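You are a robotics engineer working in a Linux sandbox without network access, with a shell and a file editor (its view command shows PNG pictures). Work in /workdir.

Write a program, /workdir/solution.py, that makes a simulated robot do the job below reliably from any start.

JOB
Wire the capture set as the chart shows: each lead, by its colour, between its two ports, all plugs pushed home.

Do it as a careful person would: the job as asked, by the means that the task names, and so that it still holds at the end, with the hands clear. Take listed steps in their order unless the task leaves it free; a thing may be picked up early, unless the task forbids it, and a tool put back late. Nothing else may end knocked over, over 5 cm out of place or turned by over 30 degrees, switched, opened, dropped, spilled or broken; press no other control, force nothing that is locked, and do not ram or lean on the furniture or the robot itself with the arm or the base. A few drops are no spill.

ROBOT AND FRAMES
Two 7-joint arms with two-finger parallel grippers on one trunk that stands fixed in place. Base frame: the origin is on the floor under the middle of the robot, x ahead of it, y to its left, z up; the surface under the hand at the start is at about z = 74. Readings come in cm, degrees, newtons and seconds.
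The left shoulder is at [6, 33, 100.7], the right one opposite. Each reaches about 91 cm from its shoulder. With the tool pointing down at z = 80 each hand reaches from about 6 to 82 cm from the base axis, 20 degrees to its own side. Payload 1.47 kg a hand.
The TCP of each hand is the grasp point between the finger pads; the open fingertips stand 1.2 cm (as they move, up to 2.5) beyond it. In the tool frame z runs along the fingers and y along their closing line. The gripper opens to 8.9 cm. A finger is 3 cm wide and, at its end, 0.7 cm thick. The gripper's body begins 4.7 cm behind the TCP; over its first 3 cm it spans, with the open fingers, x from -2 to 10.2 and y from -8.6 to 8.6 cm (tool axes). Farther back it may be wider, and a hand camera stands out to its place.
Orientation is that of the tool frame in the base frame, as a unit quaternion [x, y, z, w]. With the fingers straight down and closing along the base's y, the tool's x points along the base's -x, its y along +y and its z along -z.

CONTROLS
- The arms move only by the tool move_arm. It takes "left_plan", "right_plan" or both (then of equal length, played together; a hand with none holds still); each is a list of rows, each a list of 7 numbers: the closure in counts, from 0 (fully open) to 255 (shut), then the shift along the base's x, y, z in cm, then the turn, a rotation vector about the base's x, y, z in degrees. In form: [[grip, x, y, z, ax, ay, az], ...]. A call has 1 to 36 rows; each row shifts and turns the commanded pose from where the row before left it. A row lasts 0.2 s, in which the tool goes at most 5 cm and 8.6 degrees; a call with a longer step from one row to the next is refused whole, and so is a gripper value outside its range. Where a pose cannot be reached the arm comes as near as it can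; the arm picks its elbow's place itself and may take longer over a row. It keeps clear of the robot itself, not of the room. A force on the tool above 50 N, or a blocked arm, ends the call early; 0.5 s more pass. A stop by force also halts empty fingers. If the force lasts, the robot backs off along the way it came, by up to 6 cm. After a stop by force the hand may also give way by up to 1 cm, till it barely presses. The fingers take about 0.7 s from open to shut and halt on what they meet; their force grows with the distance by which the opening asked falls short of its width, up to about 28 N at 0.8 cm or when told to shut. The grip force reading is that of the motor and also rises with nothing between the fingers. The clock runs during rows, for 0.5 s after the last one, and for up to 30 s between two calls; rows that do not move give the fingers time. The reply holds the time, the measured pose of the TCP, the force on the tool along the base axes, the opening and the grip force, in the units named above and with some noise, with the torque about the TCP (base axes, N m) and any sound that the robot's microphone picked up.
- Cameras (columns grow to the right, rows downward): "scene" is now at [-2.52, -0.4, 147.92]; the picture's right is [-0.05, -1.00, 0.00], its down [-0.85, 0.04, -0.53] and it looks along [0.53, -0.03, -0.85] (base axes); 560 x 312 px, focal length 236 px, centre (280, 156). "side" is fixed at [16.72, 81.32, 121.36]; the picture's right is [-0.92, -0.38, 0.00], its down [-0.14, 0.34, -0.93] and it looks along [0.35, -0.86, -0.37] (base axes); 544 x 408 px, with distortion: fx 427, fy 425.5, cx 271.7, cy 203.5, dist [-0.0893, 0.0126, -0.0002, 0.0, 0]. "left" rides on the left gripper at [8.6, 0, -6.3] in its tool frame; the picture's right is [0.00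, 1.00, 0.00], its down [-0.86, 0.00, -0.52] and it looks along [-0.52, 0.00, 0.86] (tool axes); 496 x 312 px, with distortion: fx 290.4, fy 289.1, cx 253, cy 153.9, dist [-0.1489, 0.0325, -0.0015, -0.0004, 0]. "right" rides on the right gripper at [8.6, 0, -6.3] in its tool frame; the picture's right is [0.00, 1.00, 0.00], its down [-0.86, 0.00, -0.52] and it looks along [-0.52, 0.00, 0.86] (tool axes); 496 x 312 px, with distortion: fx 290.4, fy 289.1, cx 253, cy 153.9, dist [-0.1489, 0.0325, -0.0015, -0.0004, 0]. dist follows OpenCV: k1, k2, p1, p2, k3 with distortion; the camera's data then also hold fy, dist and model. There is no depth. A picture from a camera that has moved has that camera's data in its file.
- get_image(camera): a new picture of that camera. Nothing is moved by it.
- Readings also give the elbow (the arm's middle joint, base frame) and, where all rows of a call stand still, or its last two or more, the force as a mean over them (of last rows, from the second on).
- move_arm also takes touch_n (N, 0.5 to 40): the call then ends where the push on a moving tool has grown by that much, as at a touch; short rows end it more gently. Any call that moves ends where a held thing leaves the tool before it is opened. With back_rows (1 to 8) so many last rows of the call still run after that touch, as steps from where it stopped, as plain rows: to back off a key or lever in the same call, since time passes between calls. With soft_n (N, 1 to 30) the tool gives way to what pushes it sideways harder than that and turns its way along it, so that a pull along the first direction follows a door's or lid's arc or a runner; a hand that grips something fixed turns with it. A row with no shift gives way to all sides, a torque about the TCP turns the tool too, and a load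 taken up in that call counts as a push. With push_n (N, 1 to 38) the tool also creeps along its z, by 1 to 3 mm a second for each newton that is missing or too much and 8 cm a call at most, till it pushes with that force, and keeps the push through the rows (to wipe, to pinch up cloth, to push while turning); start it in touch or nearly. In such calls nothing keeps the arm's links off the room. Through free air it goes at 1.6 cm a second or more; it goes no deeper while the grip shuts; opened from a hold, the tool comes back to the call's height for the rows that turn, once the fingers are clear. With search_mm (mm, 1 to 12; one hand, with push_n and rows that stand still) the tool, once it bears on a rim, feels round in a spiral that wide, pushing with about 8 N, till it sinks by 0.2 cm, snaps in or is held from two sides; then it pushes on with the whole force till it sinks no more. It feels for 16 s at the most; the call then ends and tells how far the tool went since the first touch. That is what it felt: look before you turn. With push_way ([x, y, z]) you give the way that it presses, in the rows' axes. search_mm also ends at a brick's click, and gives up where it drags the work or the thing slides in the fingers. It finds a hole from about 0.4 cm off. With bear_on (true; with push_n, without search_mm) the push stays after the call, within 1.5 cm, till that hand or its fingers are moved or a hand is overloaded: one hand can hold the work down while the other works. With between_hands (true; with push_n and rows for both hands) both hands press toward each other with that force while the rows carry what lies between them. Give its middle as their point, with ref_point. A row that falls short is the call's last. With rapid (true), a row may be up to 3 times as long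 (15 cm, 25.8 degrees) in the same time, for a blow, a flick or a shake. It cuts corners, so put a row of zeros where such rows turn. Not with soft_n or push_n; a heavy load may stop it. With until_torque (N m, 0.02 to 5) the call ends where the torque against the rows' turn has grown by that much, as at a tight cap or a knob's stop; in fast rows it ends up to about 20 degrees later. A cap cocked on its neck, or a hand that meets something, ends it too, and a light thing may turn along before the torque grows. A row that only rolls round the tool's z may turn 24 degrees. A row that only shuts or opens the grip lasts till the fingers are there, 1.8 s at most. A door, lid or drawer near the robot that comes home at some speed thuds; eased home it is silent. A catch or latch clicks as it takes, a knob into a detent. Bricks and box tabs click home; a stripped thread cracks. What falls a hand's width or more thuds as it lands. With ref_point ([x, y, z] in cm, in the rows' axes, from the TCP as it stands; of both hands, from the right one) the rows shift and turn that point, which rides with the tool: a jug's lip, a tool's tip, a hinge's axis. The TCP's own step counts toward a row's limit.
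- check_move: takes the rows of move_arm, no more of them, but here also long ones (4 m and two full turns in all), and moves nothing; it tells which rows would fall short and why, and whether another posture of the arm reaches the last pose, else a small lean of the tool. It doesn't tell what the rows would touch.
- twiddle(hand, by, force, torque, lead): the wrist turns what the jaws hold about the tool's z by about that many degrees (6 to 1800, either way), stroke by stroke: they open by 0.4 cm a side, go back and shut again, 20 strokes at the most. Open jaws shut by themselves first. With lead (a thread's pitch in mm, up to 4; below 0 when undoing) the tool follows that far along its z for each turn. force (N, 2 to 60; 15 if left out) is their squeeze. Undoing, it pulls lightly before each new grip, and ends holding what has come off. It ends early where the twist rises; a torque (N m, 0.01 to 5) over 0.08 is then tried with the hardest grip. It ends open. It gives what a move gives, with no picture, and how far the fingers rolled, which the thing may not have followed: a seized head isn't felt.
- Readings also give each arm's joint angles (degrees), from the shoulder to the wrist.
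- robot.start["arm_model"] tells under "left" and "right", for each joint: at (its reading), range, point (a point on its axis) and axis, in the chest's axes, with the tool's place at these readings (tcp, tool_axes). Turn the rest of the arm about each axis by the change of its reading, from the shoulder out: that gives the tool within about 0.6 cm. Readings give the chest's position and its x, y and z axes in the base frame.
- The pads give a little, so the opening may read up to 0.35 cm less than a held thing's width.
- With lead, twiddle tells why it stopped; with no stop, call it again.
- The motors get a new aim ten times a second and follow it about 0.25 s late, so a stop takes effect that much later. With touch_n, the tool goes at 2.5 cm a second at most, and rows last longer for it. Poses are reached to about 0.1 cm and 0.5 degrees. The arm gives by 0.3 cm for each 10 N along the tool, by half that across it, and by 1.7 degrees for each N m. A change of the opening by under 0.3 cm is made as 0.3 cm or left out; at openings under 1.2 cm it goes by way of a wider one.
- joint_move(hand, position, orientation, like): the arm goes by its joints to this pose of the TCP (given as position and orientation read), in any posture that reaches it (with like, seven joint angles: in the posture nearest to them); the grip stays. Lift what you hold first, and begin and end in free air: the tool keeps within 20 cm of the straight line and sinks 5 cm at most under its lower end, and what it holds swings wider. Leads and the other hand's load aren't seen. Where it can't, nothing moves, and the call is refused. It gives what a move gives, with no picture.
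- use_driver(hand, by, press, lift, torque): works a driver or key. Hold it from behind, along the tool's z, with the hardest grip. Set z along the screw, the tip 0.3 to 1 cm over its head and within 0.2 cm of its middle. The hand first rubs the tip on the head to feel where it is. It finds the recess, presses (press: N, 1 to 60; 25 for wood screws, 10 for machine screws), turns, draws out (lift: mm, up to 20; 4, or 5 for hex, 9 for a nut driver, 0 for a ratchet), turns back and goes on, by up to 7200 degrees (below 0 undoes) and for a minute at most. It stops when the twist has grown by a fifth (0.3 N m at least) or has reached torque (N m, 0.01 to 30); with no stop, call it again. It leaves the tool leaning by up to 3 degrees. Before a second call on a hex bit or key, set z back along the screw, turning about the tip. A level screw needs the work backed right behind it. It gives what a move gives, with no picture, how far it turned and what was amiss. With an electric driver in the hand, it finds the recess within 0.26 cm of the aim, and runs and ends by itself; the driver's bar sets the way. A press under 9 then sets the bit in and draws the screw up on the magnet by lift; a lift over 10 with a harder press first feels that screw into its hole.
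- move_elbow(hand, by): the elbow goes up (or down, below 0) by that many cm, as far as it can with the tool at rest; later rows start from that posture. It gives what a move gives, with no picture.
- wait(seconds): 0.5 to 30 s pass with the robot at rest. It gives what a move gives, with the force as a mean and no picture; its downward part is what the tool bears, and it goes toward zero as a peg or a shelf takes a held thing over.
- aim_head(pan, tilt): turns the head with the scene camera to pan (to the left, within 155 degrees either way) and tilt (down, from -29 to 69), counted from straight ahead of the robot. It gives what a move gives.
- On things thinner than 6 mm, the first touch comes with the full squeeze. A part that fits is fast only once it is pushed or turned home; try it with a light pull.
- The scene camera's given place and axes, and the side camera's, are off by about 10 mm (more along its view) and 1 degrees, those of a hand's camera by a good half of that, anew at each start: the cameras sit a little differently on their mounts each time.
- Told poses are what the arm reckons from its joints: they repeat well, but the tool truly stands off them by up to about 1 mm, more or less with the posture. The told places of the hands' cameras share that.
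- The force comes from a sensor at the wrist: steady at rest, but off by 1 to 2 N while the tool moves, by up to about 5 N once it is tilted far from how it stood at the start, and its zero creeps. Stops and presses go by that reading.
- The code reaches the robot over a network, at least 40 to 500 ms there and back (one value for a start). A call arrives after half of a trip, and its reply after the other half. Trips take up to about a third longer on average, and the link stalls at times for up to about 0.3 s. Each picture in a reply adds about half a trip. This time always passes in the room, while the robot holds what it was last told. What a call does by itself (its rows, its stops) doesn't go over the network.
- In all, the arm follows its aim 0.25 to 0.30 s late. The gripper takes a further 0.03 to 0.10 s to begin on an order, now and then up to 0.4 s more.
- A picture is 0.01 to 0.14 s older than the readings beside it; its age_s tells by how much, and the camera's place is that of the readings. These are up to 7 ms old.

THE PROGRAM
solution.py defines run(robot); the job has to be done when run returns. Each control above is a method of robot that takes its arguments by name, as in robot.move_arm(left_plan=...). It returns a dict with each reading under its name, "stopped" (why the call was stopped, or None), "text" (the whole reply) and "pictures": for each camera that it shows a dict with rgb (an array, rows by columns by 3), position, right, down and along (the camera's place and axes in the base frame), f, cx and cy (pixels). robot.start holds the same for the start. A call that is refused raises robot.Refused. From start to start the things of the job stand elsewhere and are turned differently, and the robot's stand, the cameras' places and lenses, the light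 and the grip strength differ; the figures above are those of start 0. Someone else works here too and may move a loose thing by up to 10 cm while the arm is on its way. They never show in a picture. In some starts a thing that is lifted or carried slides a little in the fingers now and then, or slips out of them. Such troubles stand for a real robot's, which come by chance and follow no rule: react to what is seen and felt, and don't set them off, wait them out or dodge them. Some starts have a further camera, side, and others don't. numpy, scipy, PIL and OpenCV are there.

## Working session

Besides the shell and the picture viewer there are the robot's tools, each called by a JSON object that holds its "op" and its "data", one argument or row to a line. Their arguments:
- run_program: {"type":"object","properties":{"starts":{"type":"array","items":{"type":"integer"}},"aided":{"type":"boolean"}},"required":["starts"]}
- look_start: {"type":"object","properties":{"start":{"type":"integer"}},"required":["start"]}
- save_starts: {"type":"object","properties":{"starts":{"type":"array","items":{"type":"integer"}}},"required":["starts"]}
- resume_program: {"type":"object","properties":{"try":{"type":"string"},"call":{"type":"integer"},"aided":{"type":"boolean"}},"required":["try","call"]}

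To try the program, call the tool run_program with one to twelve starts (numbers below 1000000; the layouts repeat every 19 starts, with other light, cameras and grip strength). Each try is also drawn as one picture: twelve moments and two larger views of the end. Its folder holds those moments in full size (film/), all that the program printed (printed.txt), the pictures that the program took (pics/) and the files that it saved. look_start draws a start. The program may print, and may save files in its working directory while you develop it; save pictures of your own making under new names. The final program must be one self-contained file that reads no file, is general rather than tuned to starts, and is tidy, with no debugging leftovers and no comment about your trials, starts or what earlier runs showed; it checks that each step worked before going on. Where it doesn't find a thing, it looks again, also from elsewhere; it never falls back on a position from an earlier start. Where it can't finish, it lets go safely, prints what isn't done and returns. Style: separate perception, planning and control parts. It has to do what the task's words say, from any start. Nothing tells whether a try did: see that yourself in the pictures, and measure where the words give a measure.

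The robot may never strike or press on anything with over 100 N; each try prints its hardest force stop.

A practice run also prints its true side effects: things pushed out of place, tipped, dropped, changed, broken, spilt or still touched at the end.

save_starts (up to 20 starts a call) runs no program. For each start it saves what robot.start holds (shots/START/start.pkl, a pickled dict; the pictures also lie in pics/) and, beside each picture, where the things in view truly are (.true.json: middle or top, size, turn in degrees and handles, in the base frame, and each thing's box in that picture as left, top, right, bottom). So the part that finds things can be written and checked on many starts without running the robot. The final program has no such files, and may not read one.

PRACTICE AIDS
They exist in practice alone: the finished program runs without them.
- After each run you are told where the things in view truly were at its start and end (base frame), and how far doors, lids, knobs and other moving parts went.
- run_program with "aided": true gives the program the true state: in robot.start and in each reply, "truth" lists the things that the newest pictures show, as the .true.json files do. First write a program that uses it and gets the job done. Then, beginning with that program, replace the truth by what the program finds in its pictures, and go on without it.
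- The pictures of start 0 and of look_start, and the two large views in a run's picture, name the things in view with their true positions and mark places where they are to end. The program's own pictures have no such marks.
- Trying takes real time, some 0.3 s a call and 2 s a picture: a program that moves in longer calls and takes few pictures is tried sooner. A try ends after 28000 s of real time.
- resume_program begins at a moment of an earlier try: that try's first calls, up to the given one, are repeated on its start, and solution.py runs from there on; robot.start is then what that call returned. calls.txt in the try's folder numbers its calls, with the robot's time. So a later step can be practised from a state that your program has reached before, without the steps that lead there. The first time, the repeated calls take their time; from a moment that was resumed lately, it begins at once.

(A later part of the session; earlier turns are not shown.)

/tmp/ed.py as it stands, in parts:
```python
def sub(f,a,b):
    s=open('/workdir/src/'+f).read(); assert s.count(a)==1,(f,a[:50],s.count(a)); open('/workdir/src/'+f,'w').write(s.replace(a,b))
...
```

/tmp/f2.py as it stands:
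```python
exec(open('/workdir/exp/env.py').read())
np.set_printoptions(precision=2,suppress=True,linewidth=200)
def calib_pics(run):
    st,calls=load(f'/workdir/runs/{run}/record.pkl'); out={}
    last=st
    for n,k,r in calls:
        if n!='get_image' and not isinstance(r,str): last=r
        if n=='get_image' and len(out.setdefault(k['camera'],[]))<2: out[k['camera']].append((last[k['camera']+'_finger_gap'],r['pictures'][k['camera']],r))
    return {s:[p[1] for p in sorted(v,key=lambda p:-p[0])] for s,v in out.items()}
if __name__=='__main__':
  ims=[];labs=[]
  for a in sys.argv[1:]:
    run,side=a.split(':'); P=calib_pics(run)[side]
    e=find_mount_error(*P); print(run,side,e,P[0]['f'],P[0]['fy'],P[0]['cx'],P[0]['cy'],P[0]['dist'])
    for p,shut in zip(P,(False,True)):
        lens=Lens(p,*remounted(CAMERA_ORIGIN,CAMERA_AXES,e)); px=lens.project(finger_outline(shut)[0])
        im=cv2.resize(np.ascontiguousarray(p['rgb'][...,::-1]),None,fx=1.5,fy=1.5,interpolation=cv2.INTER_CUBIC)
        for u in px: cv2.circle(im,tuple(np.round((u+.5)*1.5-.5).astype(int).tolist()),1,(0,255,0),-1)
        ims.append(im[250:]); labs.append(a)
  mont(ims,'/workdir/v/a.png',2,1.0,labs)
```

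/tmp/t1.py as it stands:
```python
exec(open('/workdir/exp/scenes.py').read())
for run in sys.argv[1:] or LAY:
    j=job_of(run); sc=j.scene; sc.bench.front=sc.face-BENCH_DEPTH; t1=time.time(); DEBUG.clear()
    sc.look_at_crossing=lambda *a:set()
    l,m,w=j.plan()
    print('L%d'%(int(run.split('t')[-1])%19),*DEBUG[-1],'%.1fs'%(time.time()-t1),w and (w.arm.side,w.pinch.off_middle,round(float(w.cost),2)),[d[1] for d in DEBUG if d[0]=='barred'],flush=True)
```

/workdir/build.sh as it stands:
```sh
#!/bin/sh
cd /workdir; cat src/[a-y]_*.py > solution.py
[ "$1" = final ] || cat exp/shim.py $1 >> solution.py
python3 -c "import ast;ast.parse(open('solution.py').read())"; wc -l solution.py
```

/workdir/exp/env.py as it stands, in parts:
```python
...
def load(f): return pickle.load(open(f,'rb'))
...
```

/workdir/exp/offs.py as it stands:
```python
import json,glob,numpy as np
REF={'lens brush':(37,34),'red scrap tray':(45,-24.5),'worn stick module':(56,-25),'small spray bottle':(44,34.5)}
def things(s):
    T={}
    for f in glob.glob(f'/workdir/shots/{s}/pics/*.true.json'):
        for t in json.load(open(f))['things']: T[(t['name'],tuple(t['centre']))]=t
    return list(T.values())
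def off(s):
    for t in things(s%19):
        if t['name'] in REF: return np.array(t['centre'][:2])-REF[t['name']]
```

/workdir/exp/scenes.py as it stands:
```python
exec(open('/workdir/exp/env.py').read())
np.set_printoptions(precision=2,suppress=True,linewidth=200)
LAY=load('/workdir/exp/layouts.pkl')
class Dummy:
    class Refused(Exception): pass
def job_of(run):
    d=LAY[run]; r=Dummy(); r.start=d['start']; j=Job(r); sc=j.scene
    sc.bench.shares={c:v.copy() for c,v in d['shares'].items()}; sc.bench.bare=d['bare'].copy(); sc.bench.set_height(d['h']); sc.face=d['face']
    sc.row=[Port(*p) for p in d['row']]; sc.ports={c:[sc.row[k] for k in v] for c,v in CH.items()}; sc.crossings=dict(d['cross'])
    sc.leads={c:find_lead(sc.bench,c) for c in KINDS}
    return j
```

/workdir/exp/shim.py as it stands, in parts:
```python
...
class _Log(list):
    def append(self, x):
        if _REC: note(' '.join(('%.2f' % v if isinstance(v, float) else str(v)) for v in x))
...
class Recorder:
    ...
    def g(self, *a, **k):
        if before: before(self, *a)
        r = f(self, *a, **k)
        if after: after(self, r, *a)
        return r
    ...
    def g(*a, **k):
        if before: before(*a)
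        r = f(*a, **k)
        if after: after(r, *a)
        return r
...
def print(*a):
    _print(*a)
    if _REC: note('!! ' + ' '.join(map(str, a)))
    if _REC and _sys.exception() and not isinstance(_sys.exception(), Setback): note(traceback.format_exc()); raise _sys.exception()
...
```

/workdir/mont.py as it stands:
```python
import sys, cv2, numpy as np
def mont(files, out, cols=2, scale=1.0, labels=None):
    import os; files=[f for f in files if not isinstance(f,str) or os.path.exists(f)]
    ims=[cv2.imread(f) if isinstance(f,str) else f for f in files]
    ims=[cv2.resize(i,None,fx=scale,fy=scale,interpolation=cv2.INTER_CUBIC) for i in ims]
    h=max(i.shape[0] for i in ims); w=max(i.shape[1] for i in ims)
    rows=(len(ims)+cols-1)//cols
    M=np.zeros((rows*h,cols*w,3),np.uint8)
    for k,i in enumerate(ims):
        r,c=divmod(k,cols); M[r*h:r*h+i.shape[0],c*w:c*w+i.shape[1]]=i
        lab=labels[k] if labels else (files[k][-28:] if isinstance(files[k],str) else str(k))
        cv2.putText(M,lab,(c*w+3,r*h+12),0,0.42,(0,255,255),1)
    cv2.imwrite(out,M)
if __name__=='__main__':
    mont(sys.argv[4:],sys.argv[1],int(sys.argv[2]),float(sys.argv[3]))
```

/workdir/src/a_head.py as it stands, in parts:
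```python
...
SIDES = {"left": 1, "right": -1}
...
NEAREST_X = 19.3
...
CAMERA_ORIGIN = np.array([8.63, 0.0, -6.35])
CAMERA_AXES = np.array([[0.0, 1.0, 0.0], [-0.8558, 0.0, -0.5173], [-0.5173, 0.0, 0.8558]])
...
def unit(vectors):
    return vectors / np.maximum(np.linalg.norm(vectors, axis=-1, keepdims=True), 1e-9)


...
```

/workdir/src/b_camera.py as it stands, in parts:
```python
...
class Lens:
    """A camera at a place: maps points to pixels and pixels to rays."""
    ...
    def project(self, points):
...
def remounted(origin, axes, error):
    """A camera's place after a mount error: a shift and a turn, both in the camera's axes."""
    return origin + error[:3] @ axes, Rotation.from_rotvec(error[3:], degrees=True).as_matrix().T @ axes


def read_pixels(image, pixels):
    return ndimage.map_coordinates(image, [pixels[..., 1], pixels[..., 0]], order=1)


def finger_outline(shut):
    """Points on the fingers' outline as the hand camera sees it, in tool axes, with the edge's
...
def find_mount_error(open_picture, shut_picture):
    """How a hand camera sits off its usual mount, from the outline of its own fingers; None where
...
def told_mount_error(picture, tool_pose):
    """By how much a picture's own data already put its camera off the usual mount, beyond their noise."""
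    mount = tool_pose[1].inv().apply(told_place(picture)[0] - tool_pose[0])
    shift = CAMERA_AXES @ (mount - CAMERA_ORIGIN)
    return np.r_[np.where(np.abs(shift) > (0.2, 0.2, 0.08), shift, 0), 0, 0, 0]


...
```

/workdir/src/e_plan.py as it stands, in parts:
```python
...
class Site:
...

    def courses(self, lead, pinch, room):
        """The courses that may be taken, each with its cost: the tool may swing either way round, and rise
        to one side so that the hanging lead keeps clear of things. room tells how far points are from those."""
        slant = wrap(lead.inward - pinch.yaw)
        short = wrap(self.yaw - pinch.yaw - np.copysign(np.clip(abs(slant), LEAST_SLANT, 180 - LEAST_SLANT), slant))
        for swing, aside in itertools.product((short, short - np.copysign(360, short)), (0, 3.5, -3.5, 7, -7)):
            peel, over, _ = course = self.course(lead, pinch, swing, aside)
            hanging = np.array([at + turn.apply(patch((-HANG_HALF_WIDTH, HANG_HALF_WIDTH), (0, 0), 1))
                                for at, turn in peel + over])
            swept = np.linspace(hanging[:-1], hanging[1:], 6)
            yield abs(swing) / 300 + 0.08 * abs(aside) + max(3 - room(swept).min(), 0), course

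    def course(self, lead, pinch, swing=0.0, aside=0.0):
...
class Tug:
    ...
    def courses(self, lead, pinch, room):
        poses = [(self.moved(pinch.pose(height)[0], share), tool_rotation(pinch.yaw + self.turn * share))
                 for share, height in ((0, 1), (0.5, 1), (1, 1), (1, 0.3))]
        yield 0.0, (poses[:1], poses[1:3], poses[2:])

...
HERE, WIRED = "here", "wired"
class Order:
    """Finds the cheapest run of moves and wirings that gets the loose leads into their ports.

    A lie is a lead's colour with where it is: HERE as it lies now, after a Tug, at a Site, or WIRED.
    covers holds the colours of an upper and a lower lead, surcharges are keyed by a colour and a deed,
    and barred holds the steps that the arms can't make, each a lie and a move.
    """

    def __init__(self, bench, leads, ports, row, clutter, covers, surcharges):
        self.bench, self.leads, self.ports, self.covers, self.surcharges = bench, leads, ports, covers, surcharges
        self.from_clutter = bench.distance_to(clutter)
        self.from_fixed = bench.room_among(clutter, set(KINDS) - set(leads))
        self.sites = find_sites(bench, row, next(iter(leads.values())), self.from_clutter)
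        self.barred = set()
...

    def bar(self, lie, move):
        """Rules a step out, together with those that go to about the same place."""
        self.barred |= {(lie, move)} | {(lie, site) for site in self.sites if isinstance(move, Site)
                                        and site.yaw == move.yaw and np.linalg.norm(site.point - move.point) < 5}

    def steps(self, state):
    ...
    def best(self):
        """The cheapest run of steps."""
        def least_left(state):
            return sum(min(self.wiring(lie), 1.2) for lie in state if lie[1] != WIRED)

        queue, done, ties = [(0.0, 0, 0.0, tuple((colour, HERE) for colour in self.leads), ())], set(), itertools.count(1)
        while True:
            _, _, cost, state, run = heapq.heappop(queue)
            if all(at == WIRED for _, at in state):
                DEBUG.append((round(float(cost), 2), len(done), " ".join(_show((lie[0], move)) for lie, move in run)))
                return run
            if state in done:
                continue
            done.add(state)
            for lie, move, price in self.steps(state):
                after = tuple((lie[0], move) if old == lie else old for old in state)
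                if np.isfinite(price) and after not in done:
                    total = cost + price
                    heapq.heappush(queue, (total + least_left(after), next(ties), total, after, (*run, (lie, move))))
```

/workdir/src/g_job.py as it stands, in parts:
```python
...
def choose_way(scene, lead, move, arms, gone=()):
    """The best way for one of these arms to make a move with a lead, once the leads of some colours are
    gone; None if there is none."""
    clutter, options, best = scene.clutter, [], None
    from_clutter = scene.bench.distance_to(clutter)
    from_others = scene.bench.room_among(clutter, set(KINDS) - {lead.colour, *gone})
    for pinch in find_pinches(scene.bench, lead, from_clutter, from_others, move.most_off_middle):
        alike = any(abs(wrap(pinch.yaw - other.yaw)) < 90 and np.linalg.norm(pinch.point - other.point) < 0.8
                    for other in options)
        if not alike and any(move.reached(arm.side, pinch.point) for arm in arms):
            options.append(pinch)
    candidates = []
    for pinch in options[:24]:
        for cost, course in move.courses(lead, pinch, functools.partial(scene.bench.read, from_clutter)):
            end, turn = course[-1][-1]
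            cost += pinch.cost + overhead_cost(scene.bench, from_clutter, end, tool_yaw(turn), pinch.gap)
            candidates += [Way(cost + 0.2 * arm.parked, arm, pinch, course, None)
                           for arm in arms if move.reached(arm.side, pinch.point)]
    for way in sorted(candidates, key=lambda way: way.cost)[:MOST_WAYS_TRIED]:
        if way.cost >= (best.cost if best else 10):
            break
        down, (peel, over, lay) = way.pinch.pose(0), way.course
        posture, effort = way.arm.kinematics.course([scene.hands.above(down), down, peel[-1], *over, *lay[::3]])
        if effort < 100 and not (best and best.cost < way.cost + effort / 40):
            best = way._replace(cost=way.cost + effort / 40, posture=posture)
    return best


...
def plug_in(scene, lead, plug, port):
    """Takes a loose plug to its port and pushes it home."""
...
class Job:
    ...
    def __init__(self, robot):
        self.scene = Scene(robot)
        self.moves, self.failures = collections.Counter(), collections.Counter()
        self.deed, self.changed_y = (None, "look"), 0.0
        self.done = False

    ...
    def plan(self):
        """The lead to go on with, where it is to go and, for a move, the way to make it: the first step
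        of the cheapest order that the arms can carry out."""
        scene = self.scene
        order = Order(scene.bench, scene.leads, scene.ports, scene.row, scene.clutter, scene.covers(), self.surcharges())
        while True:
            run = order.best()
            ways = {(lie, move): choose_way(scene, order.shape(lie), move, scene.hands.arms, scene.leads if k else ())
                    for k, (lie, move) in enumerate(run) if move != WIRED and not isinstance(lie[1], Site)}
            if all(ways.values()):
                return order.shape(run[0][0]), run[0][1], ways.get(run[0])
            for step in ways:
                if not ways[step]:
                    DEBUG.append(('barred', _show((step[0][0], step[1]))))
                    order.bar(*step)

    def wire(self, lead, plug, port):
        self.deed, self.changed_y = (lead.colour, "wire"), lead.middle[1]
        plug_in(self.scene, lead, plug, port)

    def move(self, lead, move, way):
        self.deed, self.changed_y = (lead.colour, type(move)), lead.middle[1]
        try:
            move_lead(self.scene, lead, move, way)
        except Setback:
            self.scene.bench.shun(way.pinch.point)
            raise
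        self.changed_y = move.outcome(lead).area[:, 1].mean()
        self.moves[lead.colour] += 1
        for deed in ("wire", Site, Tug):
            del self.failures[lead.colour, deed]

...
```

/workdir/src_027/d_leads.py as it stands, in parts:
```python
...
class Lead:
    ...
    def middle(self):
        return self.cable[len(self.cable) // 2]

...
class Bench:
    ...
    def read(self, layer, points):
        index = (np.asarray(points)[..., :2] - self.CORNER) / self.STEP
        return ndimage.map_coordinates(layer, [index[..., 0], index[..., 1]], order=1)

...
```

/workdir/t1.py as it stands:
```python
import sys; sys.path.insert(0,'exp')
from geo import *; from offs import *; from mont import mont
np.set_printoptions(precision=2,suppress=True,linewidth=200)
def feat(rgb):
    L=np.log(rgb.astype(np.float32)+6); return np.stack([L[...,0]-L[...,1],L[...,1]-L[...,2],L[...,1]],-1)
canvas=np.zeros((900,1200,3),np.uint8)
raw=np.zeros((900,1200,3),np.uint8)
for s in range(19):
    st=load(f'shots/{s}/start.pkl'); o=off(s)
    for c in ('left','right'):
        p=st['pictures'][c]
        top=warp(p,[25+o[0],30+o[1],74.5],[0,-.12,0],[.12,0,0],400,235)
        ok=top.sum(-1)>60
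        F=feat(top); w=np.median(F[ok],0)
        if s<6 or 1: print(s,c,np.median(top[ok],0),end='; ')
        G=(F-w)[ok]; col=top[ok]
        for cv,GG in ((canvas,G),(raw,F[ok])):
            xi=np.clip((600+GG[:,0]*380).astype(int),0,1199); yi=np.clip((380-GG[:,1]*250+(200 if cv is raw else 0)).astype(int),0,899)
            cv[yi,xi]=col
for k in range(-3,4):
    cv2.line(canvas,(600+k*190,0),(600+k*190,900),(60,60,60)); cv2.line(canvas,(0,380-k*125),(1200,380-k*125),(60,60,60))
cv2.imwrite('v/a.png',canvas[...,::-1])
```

```bash
cd /workdir && cat > /tmp/e3.py <<'E'
exec(open('/tmp/ed.py').read())
sub('e_plan.py','''    def courses(self, lead, pinch, room):
        """The courses that may be taken, each with its cost: the tool may swing either way round, and rise
        to one side so that the hanging lead keeps clear of things. room tells how far points are from those."""
''','''    def courses(self, lead, pinch, bench, from_clutter):
        """The courses that may be taken, each with its cost: the tool may swing either way round, and rise
        to one side so that the hanging lead keeps clear of other things."""
''')
sub('e_plan.py','''            swept = np.linspace(hanging[:-1], hanging[1:], 6)
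            yield abs(swing) / 300 + 0.08 * abs(aside) + max(3 - room(swept).min(), 0), course
''','''            room = bench.read(from_clutter, np.linspace(hanging[:-1], hanging[1:], 6)).min()
            if not aside or peel[-1][0][0] > max(bench.front + 4.5, NEAREST_X + 2.5):
                yield abs(swing) / 300 + 0.08 * abs(aside) + max(3 - room, 0), course
''')
sub('e_plan.py','def courses(self, lead, pinch, room):','def courses(self, lead, pinch, bench, from_clutter):')
sub('g_job.py','functools.partial(scene.bench.read, from_clutter))','scene.bench, from_clutter)')
sub('e_plan.py','''    def bar(self, lie, move):
        """Rules a step out, together with those that go to about the same place."""
        self.barred |= {(lie, move)} | {(lie, site) for site in self.sites if isinstance(move, Site)
                                        and site.yaw == move.yaw and np.linalg.norm(site.point - move.point) < 5}
''','''    def bar(self, lie, move, within):
        """Rules a step out, together with those that go to within a distance of the same place."""
        self.barred |= {(lie, move)} | {(lie, site) for site in self.sites if isinstance(move, Site)
                                        and site.yaw == move.yaw and np.linalg.norm(site.point - move.point) < within}
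''')
sub('e_plan.py',"and barred holds the steps that the arms can't make, each a lie and a move.","and barred holds the steps that are ruled out, each a lie and a move.")
sub('g_job.py','order.bar(*step)','order.bar(*step, within=5)')
sub('g_job.py','''of the cheapest order that the arms can carry out."""''','''of the cheapest order that the arms can carry out. A lead's last move is not repeated, as it would
        end the same way."""''')
sub('g_job.py','''        while True:
            run = order.best()''','''        for colour, move in self.last_moves.items():
            order.bar((colour, HERE), move, within=1)
        while True:
            run = order.best()''')
sub('g_job.py','''collections.Counter(), collections.Counter()
''','''collections.Counter(), collections.Counter()
        self.last_moves = {}
''')
sub('g_job.py','''lead.middle[1]
        plug_in(''','''lead.middle[1]
        self.last_moves.pop(lead.colour, None)
        plug_in(''')
sub('g_job.py','''        self.moves[lead.colour] += 1
''','''        self.moves[lead.colour] += 1
        self.last_moves[lead.colour] = move
''')
E
python3 /tmp/e3.py
cat > /tmp/f8.py <<'E'
exec(open('/workdir/exp/env.py').read())
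np.set_printoptions(precision=2,suppress=True,linewidth=200)
exec(open('/tmp/f2.py').read().split("if __name__")[0].split('\n',2)[2])
seen=set()
for d in sorted(glob.glob('/workdir/runs/02[467]_start*')):
    run=d.split('/')[-1]; out=[]
    for side,P in sorted(calib_pics(run).items()):
        if len(P)==2: out.append(f"{side[0]} {find_mount_error(*P)}")
    print(run,*out,flush=True)
E
python3 /tmp/f8.py
```

```text
024_start19 l [-0.04 -0.13 -0.53  0.45 -0.2  -0.29] r [ 0.54 -0.25  0.52 -0.14 -0.39 -0.13]
024_start21 l [-0.7  -0.03  0.09 -0.4  -0.14  0.47] r [-0.74  0.26 -0.24 -0.12 -0.16 -0.05]
024_start23 l [-0.24 -0.2  -0.12 -0.57  0.04  0.06] r [-0.46 -0.15  0.76 -0.22 -0.54  0.42]
024_start24 l [ 0.36 -0.4  -0.66 -0.17 -0.69 -0.19] r [-0.18 -0.47 -1.07 -0.51 -0.14 -0.19]
024_start26 l [ 0.39  0.57 -0.37  0.28 -0.66 -0.04] r [-0.3  -0.29 -0.37 -0.17 -0.16 -0.99]
024_start29 l [ 0.09 -0.91  0.12 -0.65 -0.17 -0.03] r [-0.48 -0.48  0.41 -0.02  0.34  0.36]
024_start30 l [-0.15  0.14  1.05 -0.29  0.08  0.3 ] r [ 0.6  -0.47 -0.98 -0.35  0.46 -0.21]
024_start31 l [-0.12  0.01 -0.01 -0.74  0.39 -0.26] r [ 0.57  0.18  0.2  -0.51 -0.2  -0.22]
024_start33 l [ 0.53 -0.2   0.79 -0.18  0.61  0.16] r [ 0.02 -0.04 -0.09 -0.64 -0.01  0.03]
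024_start34 l [ 0.51  0.11  0.52 -0.46  0.14 -0.05] r [-0.34  0.35  0.66 -0.74  0.39  0.06]
024_start35 l [ 0.07 -0.27 -0.26 -0.89  0.45  0.33] r [ 0.49 -0.04  0.28 -0.38 -0.13 -0.1 ]
024_start37 l [ 0.07 -0.54  0.47  0.18 -0.    0.12] r [-0.34 -0.15  0.91 -0.2  -0.08  0.11]
026_start38 l [ 0.04 -0.62 -0.63 -0.84  0.17 -0.28] r [ 0.36 -0.13 -0.52 -0.33 -0.07 -0.11]
026_start40 l [-0.68 -0.38 -1.33 -0.55 -0.04  0.06] r [-0.15 -0.09  0.52 -0.61 -0.46 -0.07]
026_start41 l [ 0.15  0.24  0.8  -0.26 -0.33  0.5 ] r [ 0.08 -0.35 -0.23 -0.6   0.06 -0.05]
026_start43 l [-0.2   0.06  0.91 -0.22 -0.05 -0.1 ] r [-0.05  0.05  0.59 -0.5  -0.55  0.28]
026_start44 l [ 0.1  -0.57  0.44 -0.75  0.25  0.07] r [ 0.54 -0.07  0.27  0.26 -0.43  0.1 ]
026_start45 l [ 0.55 -0.22 -0.28 -0.02 -0.11 -0.12] r [ 0.81  0.09  0.6  -0.04 -0.42 -0.05]
026_start47 l [-0.27 -0.2   0.28 -0.09  0.07 -0.51] r [-0.07  0.07  0.7  -0.61  0.22 -0.12]
026_start48 l [-0.59  0.12  0.93  0.17 -0.59  0.21] r [-0.02 -0.21  0.4  -0.8  -0.45  0.27]
026_start50 l [-0.04 -0.18 -0.45 -0.1   0.56  0.18] r [-0.57  0.01  0.33 -0.17  0.01  0.18]
026_start51 l [-0.97  0.56  0.71 -0.03  0.19 -0.5 ] r [ 0.45  0.15  0.52 -0.45  0.48 -0.07]
026_start52 l [-0.36 -0.6  -0.51  0.11 -0.27  0.01] r [ 0.14  0.49  0.79 -0.3   0.39 -0.35]
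026_start56 l [-0.11  0.52 -0.19 -0.52  0.11  0.33] r [-0.16  0.26  0.4  -0.74  0.04 -0.37]
027_start55 l [-0.15 -0.03  0.17 -0.26  0.16 -0.05] r [ 0.4  -0.51  0.81 -0.03  0.12 -0.26]
027_start57 l [ 0.38 -0.29 -1.33 -0.55  0.11 -0.75] r [ 0.16  0.01  1.33 -0.32 -0.92  0.32]
027_start58 l [-0.27 -0.26 -0.22 -0.25  0.35 -0.07] r [-0.09 -0.31 -0.07 -0.24 -0.23  0.67]
027_start59 l [ 0.57 -0.32  0.21 -0.7  -0.04 -0.2 ] r [-0.11 -0.24  0.03 -0.38 -0.26  0.1 ]
027_start61 l [-0.48  0.02 -0.67 -0.56  0.04 -0.21] r [-0.27 -0.22 -0.09 -0.62 -0.2   0.25]
027_start62 l [ 0.21 -0.4  -0.26  0.24 -0.22  0.18] r [ 0.25 -0.1  -0.1   0.53 -0.29  0.04]
027_start65 l [-0.05 -0.29  1.14 -0.05 -0.1   0.23] r [ 0.48 -0.23 -0.18 -0.63 -0.2  -0.24]
027_start67 l [-0.03 -0.34  0.07 -0.26 -0.88 -0.56] r [ 0.06  0.04  1.24 -0.6   0.16  0.34]
027_start68 l [ 0.24  0.02  0.82 -0.31  0.57 -0.04] r [-0.36  0.03  0.02 -0.13 -0.27 -0.19]
027_start69 l [ 0.63 -0.3   0.45 -0.02 -0.04  0.37] r [-0.27 -0.37 -0.52 -0.3   0.08 -0.16]
027_start70 l [-0.07 -0.81  0.42 -1.14  0.35  0.31] r [-0.77  0.1  -0.78 -0.34 -0.04 -0.04]
027_start75 l [-0.06  0.23 -1.15 -0.22 -0.15  0.4 ] r [-0.06 -0.55  0.79 -0.   -0.14  0.27]
```

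```bash
cd /workdir && cat > /tmp/f9.py <<'E'
exec(open('/workdir/exp/env.py').read())
np.set_printoptions(precision=2,suppress=True,linewidth=200)
def rough(p):
    image=cv2.GaussianBlur(p["rgb"].max(2).astype(float),(0,0),0.8); points,along,outward=finger_outline(False)
    shifts=np.mgrid[-50:51:2,-50:51:2].reshape(2,-1).T[:,None]; best=[]
    for depth in np.arange(-2,3.1,0.15):
        lens=Lens(p,*remounted(CAMERA_ORIGIN,CAMERA_AXES,np.array([0,0,depth,0,0,0.])))
        px=lens.project(points); n=unit(lens.project(points+.01*along)-px)[:,::-1]*[1,-1]; n*=np.sign(((lens.project(points+.01*outward)-px)*n).sum(1))[:,None]
        o,i=(np.log(10+read_pixels(image,px+shifts+k*n)) for k in (2,-2)); c=np.clip(o-i,0,.5).sum(1)
        best.append((c.max(),depth,*shifts[c.argmax(),0]))
    return max(best)
for a in sys.argv[1:]:
    st=load(f'/workdir/shots/{a}/start.pkl') if os.path.exists(f'/workdir/shots/{a}') else load(glob.glob(f'/workdir/runs/027_start{a}/record.pkl')[0])[0]
    out=[]
    for h in SIDES:
        p=st['pictures'][h]; c,d,u,v=rough(p); g=p['rgb'].mean(2).astype(np.float32)
        t=told_mount_error(p,(np.array(st[h+'_position']),Rotation.from_quat(st[h+'_orientation'])))[2]
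        sharp=np.percentile(np.abs(cv2.GaussianBlur(g,(0,0),.8)-cv2.GaussianBlur(g,(0,0),2)),99)/g.mean()
        m=p['rgb'].reshape(-1,3).mean(0)
        out.append(f"d{d:5.2f} t{t:.1f} uv{u:4d}{v:4d} lum{g.mean():4.0f} rb{m[0]/m[2]:.2f} sh{sharp:.3f}")
    print(a,'L%d'%(int(a)%19),*out,sep=' | ',flush=True)
E
python3 /tmp/f9.py 57 75 67 $(seq 1000 1019)
```

```text
57 | L0 | d-1.40 t1.0 uv -10   4 lum  86 rb1.63 sh0.214 | d 1.30 t0.0 uv   2  -2 lum  78 rb1.57 sh0.227
75 | L18 | d-1.10 t0.0 uv   2  -6 lum 108 rb1.66 sh0.200 | d 0.70 t0.0 uv   4  16 lum  91 rb1.69 sh0.178
67 | L10 | d-0.05 t0.0 uv   4   8 lum  74 rb1.99 sh0.219 | d 1.15 t0.0 uv  -2  -4 lum  83 rb1.65 sh0.260
1000 | L12 | d-0.95 t0.0 uv   8 -10 lum  81 rb1.64 sh0.193 | d 0.85 t0.0 uv   2  -4 lum  68 rb1.50 sh0.232
1001 | L13 | d-0.65 t0.0 uv  -2   6 lum  82 rb1.46 sh0.178 | d 0.55 t0.0 uv   4  16 lum  78 rb1.44 sh0.274
1002 | L14 | d-0.80 t0.0 uv   6  -2 lum 110 rb1.62 sh0.188 | d 0.40 t0.0 uv  -8   2 lum  87 rb1.64 sh0.232
1003 | L15 | d-0.80 t0.0 uv  12   6 lum  77 rb1.70 sh0.173 | d-0.05 t0.0 uv -10  14 lum  74 rb1.79 sh0.230
1004 | L16 | d-0.65 t0.0 uv -14   8 lum  76 rb1.75 sh0.171 | d-0.05 t0.0 uv -10   6 lum  68 rb1.79 sh0.236
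1005 | L17 | d 0.10 t0.0 uv  -4  14 lum  79 rb1.82 sh0.229 | d-0.50 t0.0 uv   8  -4 lum  63 rb1.82 sh0.224
1006 | L18 | d 0.25 t0.0 uv  -2  -6 lum  85 rb1.87 sh0.210 | d-0.35 t0.0 uv  16   0 lum  84 rb1.80 sh0.217
1007 | L0 | d 1.45 t0.0 uv -12  -4 lum  81 rb1.89 sh0.191 | d 1.00 t0.0 uv -10  -2 lum  76 rb2.10 sh0.204
1008 | L1 | d-0.35 t0.0 uv   4  16 lum 137 rb1.53 sh0.209 | d 0.10 t0.0 uv   6   0 lum 100 rb1.57 sh0.243
1009 | L2 | d 1.00 t0.0 uv   4   8 lum 112 rb1.38 sh0.130 | d 0.25 t0.0 uv  -4 -10 lum 107 rb1.40 sh0.217
1010 | L3 | d-0.20 t0.0 uv  -6   4 lum  96 rb1.43 sh0.194 | d-0.20 t0.0 uv   6  -6 lum  77 rb1.46 sh0.220
1011 | L4 | d-1.40 t0.5 uv -18  10 lum  94 rb1.56 sh0.141 | d-1.55 t0.3 uv  -6   2 lum  76 rb1.58 sh0.292
1012 | L5 | d-0.65 t0.0 uv   2  18 lum 106 rb1.45 sh0.173 | d-0.05 t0.0 uv   4 -14 lum  83 rb1.27 sh0.253
1013 | L6 | d-0.20 t0.0 uv  -2   8 lum 101 rb1.83 sh0.212 | d-0.65 t0.0 uv -10   6 lum  98 rb1.71 sh0.230
1014 | L7 | d 0.85 t0.0 uv -10 -12 lum  94 rb1.77 sh0.166 | d-0.20 t0.0 uv -16   8 lum  78 rb1.73 sh0.208
1015 | L8 | d-0.05 t0.0 uv  14   8 lum 106 rb1.54 sh0.212 | d-0.20 t0.0 uv  -8  -4 lum  95 rb1.70 sh0.217
1016 | L9 | d-1.25 t0.0 uv  -4  20 lum  97 rb1.57 sh0.172 | d-0.05 t0.0 uv  20  -4 lum  95 rb1.51 sh0.195
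1017 | L10 | d-0.05 t0.0 uv   4  16 lum 114 rb1.52 sh0.193 | d-0.80 t0.0 uv   4  -8 lum  86 rb1.64 sh0.211
1018 | L11 | d-1.10 t0.0 uv   8   2 lum  89 rb1.72 sh0.186 | d 0.55 t0.0 uv   4  20 lum  86 rb1.71 sh0.160
1019 | L12 | d-0.05 t0.0 uv   0  -2 lum  59 rb1.62 sh0.220 | d-1.25 t0.0 uv -10  -2 lum  78 rb1.61 sh0.232
```

{"op": "save_starts", "data": {
  "starts": [1020,1021,1022,1023,1024,1025,1026,1027,1028,1029,1030,1031,1032,1033,1034,1035,1036,1037,1038,1039]
}}

```text
shots/1020: start.pkl, pics/000_scene.true.json, pics/000_right.true.json, pics/000_left.true.json, pics/000_side.true.json
shots/1021: start.pkl, pics/000_scene.true.json, pics/000_right.true.json, pics/000_left.true.json, pics/000_side.true.json
shots/1022: start.pkl, pics/000_scene.true.json, pics/000_right.true.json, pics/000_left.true.json, pics/000_side.true.json
shots/1023: start.pkl, pics/000_scene.true.json, pics/000_right.true.json, pics/000_left.true.json, pics/000_side.true.json
shots/1024: start.pkl, pics/000_scene.true.json, pics/000_right.true.json, pics/000_left.true.json, pics/000_side.true.json
shots/1025: start.pkl, pics/000_scene.true.json, pics/000_right.true.json, pics/000_left.true.json, pics/000_side.true.json
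shots/1026: start.pkl, pics/000_scene.true.json, pics/000_right.true.json, pics/000_left.true.json, pics/000_side.true.json
shots/1027: start.pkl, pics/000_scene.true.json, pics/000_right.true.json, pics/000_left.true.json, pics/000_side.true.json
shots/1028: start.pkl, pics/000_scene.true.json, pics/000_right.true.json, pics/000_left.true.json, pics/000_side.true.json
shots/1029: start.pkl, pics/000_scene.true.json, pics/000_right.true.json, pics/000_left.true.json, pics/000_side.true.json
shots/1030: start.pkl, pics/000_scene.true.json, pics/000_right.true.json, pics/000_left.true.json, pics/000_side.true.json
shots/1031: start.pkl, pics/000_scene.true.json, pics/000_right.true.json, pics/000_left.true.json, pics/000_side.true.json
shots/1032: start.pkl, pics/000_scene.true.json, pics/000_right.true.json, pics/000_left.true.json, pics/000_side.true.json
shots/1033: start.pkl, pics/000_scene.true.json, pics/000_right.true.json, pics/000_left.true.json, pics/000_side.true.json
shots/1034: start.pkl, pics/000_scene.true.json, pics/000_right.true.json, pics/000_left.true.json, pics/000_side.true.json
shots/1035: start.pkl, pics/000_scene.true.json, pics/000_right.true.json, pics/000_left.true.json, pics/000_side.true.json
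shots/1036: start.pkl, pics/000_scene.true.json, pics/000_right.true.json, pics/000_left.true.json, pics/000_side.true.json
shots/1037: start.pkl, pics/000_scene.true.json, pics/000_right.true.json, pics/000_left.true.json, pics/000_side.true.json
shots/1038: start.pkl, pics/000_scene.true.json, pics/000_right.true.json, pics/000_left.true.json, pics/000_side.true.json
shots/1039: start.pkl, pics/000_scene.true.json, pics/000_right.true.json, pics/000_left.true.json, pics/000_side.true.json
```

{"op": "save_starts", "data": {
  "starts": [1040,1041,1042,1043,1044,1045,1046,1047,1048,1049,1050,1051,1052,1053,1054,1055,1056,1057,1058,1059]
}}

```text
shots/1040: start.pkl, pics/000_scene.true.json, pics/000_right.true.json, pics/000_left.true.json, pics/000_side.true.json
shots/1041: start.pkl, pics/000_scene.true.json, pics/000_right.true.json, pics/000_left.true.json, pics/000_side.true.json
shots/1042: start.pkl, pics/000_scene.true.json, pics/000_right.true.json, pics/000_left.true.json, pics/000_side.true.json
shots/1043: start.pkl, pics/000_scene.true.json, pics/000_right.true.json, pics/000_left.true.json, pics/000_side.true.json
shots/1044: start.pkl, pics/000_scene.true.json, pics/000_right.true.json, pics/000_left.true.json, pics/000_side.true.json
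shots/1045: start.pkl, pics/000_scene.true.json, pics/000_right.true.json, pics/000_left.true.json, pics/000_side.true.json
shots/1046: start.pkl, pics/000_scene.true.json, pics/000_right.true.json, pics/000_left.true.json, pics/000_side.true.json
shots/1047: start.pkl, pics/000_scene.true.json, pics/000_right.true.json, pics/000_left.true.json, pics/000_side.true.json
shots/1048: start.pkl, pics/000_scene.true.json, pics/000_right.true.json, pics/000_left.true.json, pics/000_side.true.json
shots/1049: start.pkl, pics/000_scene.true.json, pics/000_right.true.json, pics/000_left.true.json, pics/000_side.true.json
shots/1050: start.pkl, pics/000_scene.true.json, pics/000_right.true.json, pics/000_left.true.json, pics/000_side.true.json
shots/1051: start.pkl, pics/000_scene.true.json, pics/000_right.true.json, pics/000_left.true.json, pics/000_side.true.json
shots/1052: start.pkl, pics/000_scene.true.json, pics/000_right.true.json, pics/000_left.true.json, pics/000_side.true.json
shots/1053: start.pkl, pics/000_scene.true.json, pics/000_right.true.json, pics/000_left.true.json, pics/000_side.true.json
shots/1054: start.pkl, pics/000_scene.true.json, pics/000_right.true.json, pics/000_left.true.json, pics/000_side.true.json
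shots/1055: start.pkl, pics/000_scene.true.json, pics/000_right.true.json, pics/000_left.true.json, pics/000_side.true.json
shots/1056: start.pkl, pics/000_scene.true.json, pics/000_right.true.json, pics/000_left.true.json, pics/000_side.true.json
shots/1057: start.pkl, pics/000_scene.true.json, pics/000_right.true.json, pics/000_left.true.json, pics/000_side.true.json
shots/1058: start.pkl, pics/000_scene.true.json, pics/000_right.true.json, pics/000_left.true.json, pics/000_side.true.json
shots/1059: start.pkl, pics/000_scene.true.json, pics/000_right.true.json, pics/000_left.true.json, pics/000_side.true.json
```

{"op": "save_starts", "data": {
  "starts": [1060,1061,1062,1063,1064,1065,1066,1067,1068,1069,1070,1071,1072,1073,1074,1075,1076,1077,1078,1079]
}}

```text
shots/1060: start.pkl, pics/000_scene.true.json, pics/000_right.true.json, pics/000_left.true.json, pics/000_side.true.json
shots/1061: start.pkl, pics/000_scene.true.json, pics/000_right.true.json, pics/000_left.true.json, pics/000_side.true.json
shots/1062: start.pkl, pics/000_scene.true.json, pics/000_right.true.json, pics/000_left.true.json, pics/000_side.true.json
shots/1063: start.pkl, pics/000_scene.true.json, pics/000_right.true.json, pics/000_left.true.json, pics/000_side.true.json
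shots/1064: start.pkl, pics/000_scene.true.json, pics/000_right.true.json, pics/000_left.true.json, pics/000_side.true.json
shots/1065: start.pkl, pics/000_scene.true.json, pics/000_right.true.json, pics/000_left.true.json, pics/000_side.true.json
shots/1066: start.pkl, pics/000_scene.true.json, pics/000_right.true.json, pics/000_left.true.json, pics/000_side.true.json
shots/1067: start.pkl, pics/000_scene.true.json, pics/000_right.true.json, pics/000_left.true.json, pics/000_side.true.json
shots/1068: start.pkl, pics/000_scene.true.json, pics/000_right.true.json, pics/000_left.true.json, pics/000_side.true.json
shots/1069: start.pkl, pics/000_scene.true.json, pics/000_right.true.json, pics/000_left.true.json, pics/000_side.true.json
shots/1070: start.pkl, pics/000_scene.true.json, pics/000_right.true.json, pics/000_left.true.json, pics/000_side.true.json
shots/1071: start.pkl, pics/000_scene.true.json, pics/000_right.true.json, pics/000_left.true.json, pics/000_side.true.json
shots/1072: start.pkl, pics/000_scene.true.json, pics/000_right.true.json, pics/000_left.true.json, pics/000_side.true.json
shots/1073: start.pkl, pics/000_scene.true.json, pics/000_right.true.json, pics/000_left.true.json, pics/000_side.true.json
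shots/1074: start.pkl, pics/000_scene.true.json, pics/000_right.true.json, pics/000_left.true.json, pics/000_side.true.json
shots/1075: start.pkl, pics/000_scene.true.json, pics/000_right.true.json, pics/000_left.true.json, pics/000_side.true.json
shots/1076: start.pkl, pics/000_scene.true.json, pics/000_right.true.json, pics/000_left.true.json, pics/000_side.true.json
shots/1077: start.pkl, pics/000_scene.true.json, pics/000_right.true.json, pics/000_left.true.json, pics/000_side.true.json
shots/1078: start.pkl, pics/000_scene.true.json, pics/000_right.true.json, pics/000_left.true.json, pics/000_side.true.json
shots/1079: start.pkl, pics/000_scene.true.json, pics/000_right.true.json, pics/000_left.true.json, pics/000_side.true.json
```

```bash
cd /workdir && python3 /tmp/f9.py $(seq 1020 1079) > /tmp/o1.txt; python3 - <<'E'
import re
for l in open('/tmp/o1.txt'):
    parts=l.split('|')[2:]; flag=[]
    for p in parts:
        d,t,u,v,lum,rb,sh=map(float,re.findall(r'-?\d+\.?\d*',p))
        if d>1.4 or t>0.2 or max(abs(u),abs(v))>=24 or lum<62 or lum>130 or rb>2.05 or rb<1.28 or sh<0.13: flag.append(1)
    if flag: print(l,end='')
E
```

```text
1021 | L14 | d-0.95 t0.0 uv -14  24 lum  88 rb1.91 sh0.168 | d 0.10 t0.0 uv   0  -8 lum  70 rb1.71 sh0.248
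1043 | L17 | d 0.55 t0.0 uv -14   6 lum 126 rb1.67 sh0.147 | d-0.50 t0.0 uv   2  28 lum  96 rb1.80 sh0.161
1047 | L2 | d-1.10 t0.0 uv   4   8 lum 107 rb1.61 sh0.170 | d-0.95 t0.0 uv  24  -4 lum  97 rb1.67 sh0.257
1048 | L3 | d 0.10 t0.0 uv   2   0 lum 101 rb1.41 sh0.189 | d 1.45 t0.0 uv  -8  -8 lum  92 rb1.52 sh0.195
1053 | L8 | d 2.05 t0.0 uv  10 -24 lum  80 rb1.72 sh0.152 | d-0.35 t0.0 uv  -6   6 lum  84 rb1.67 sh0.220
1055 | L10 | d 0.10 t0.0 uv  -6   6 lum  62 rb1.82 sh0.199 | d-0.05 t0.0 uv  -4 -12 lum  61 rb1.50 sh0.248
1063 | L18 | d 0.25 t0.0 uv   4   6 lum 124 rb1.69 sh0.171 | d-0.50 t0.0 uv -18  -4 lum 100 rb1.11 sh0.201
1065 | L1 | d 1.90 t0.0 uv   6   8 lum  87 rb1.67 sh0.188 | d 1.30 t0.0 uv  -6  14 lum  86 rb1.54 sh0.198
1067 | L3 | d-0.05 t0.0 uv   2  28 lum  94 rb1.67 sh0.207 | d-0.05 t0.0 uv  14   8 lum  99 rb1.83 sh0.208
1068 | L4 | d 0.70 t0.0 uv -24  -2 lum  89 rb1.54 sh0.134 | d 0.40 t0.0 uv  18  -4 lum  77 rb1.59 sh0.297
1076 | L12 | d-1.10 t0.0 uv  16  -2 lum 105 rb1.61 sh0.158 | d 0.10 t0.0 uv  14   2 lum 131 rb1.43 sh0.192
```

```bash
cd /workdir && ./build.sh && python3 /tmp/t1.py $(python3 -c "
import pickle;print(*list(pickle.load(open('/workdir/exp/layouts.pkl','rb')))[:2])")
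```

```text
2116 solution.py
L0 19.03 5987 o@32,-22,-90 y@27,1,0 Y G o@27,17,0 O b@27,17,0 B 6.9s ('right', 1.25, 1.3) []
L2 13.61 1970 y@27,-53,90 b~-30,4 b@22,5,0 G B o@22,3,0 O y@22,-7,0 Y 7.6s ('right', 0.25, 0.64) []
```

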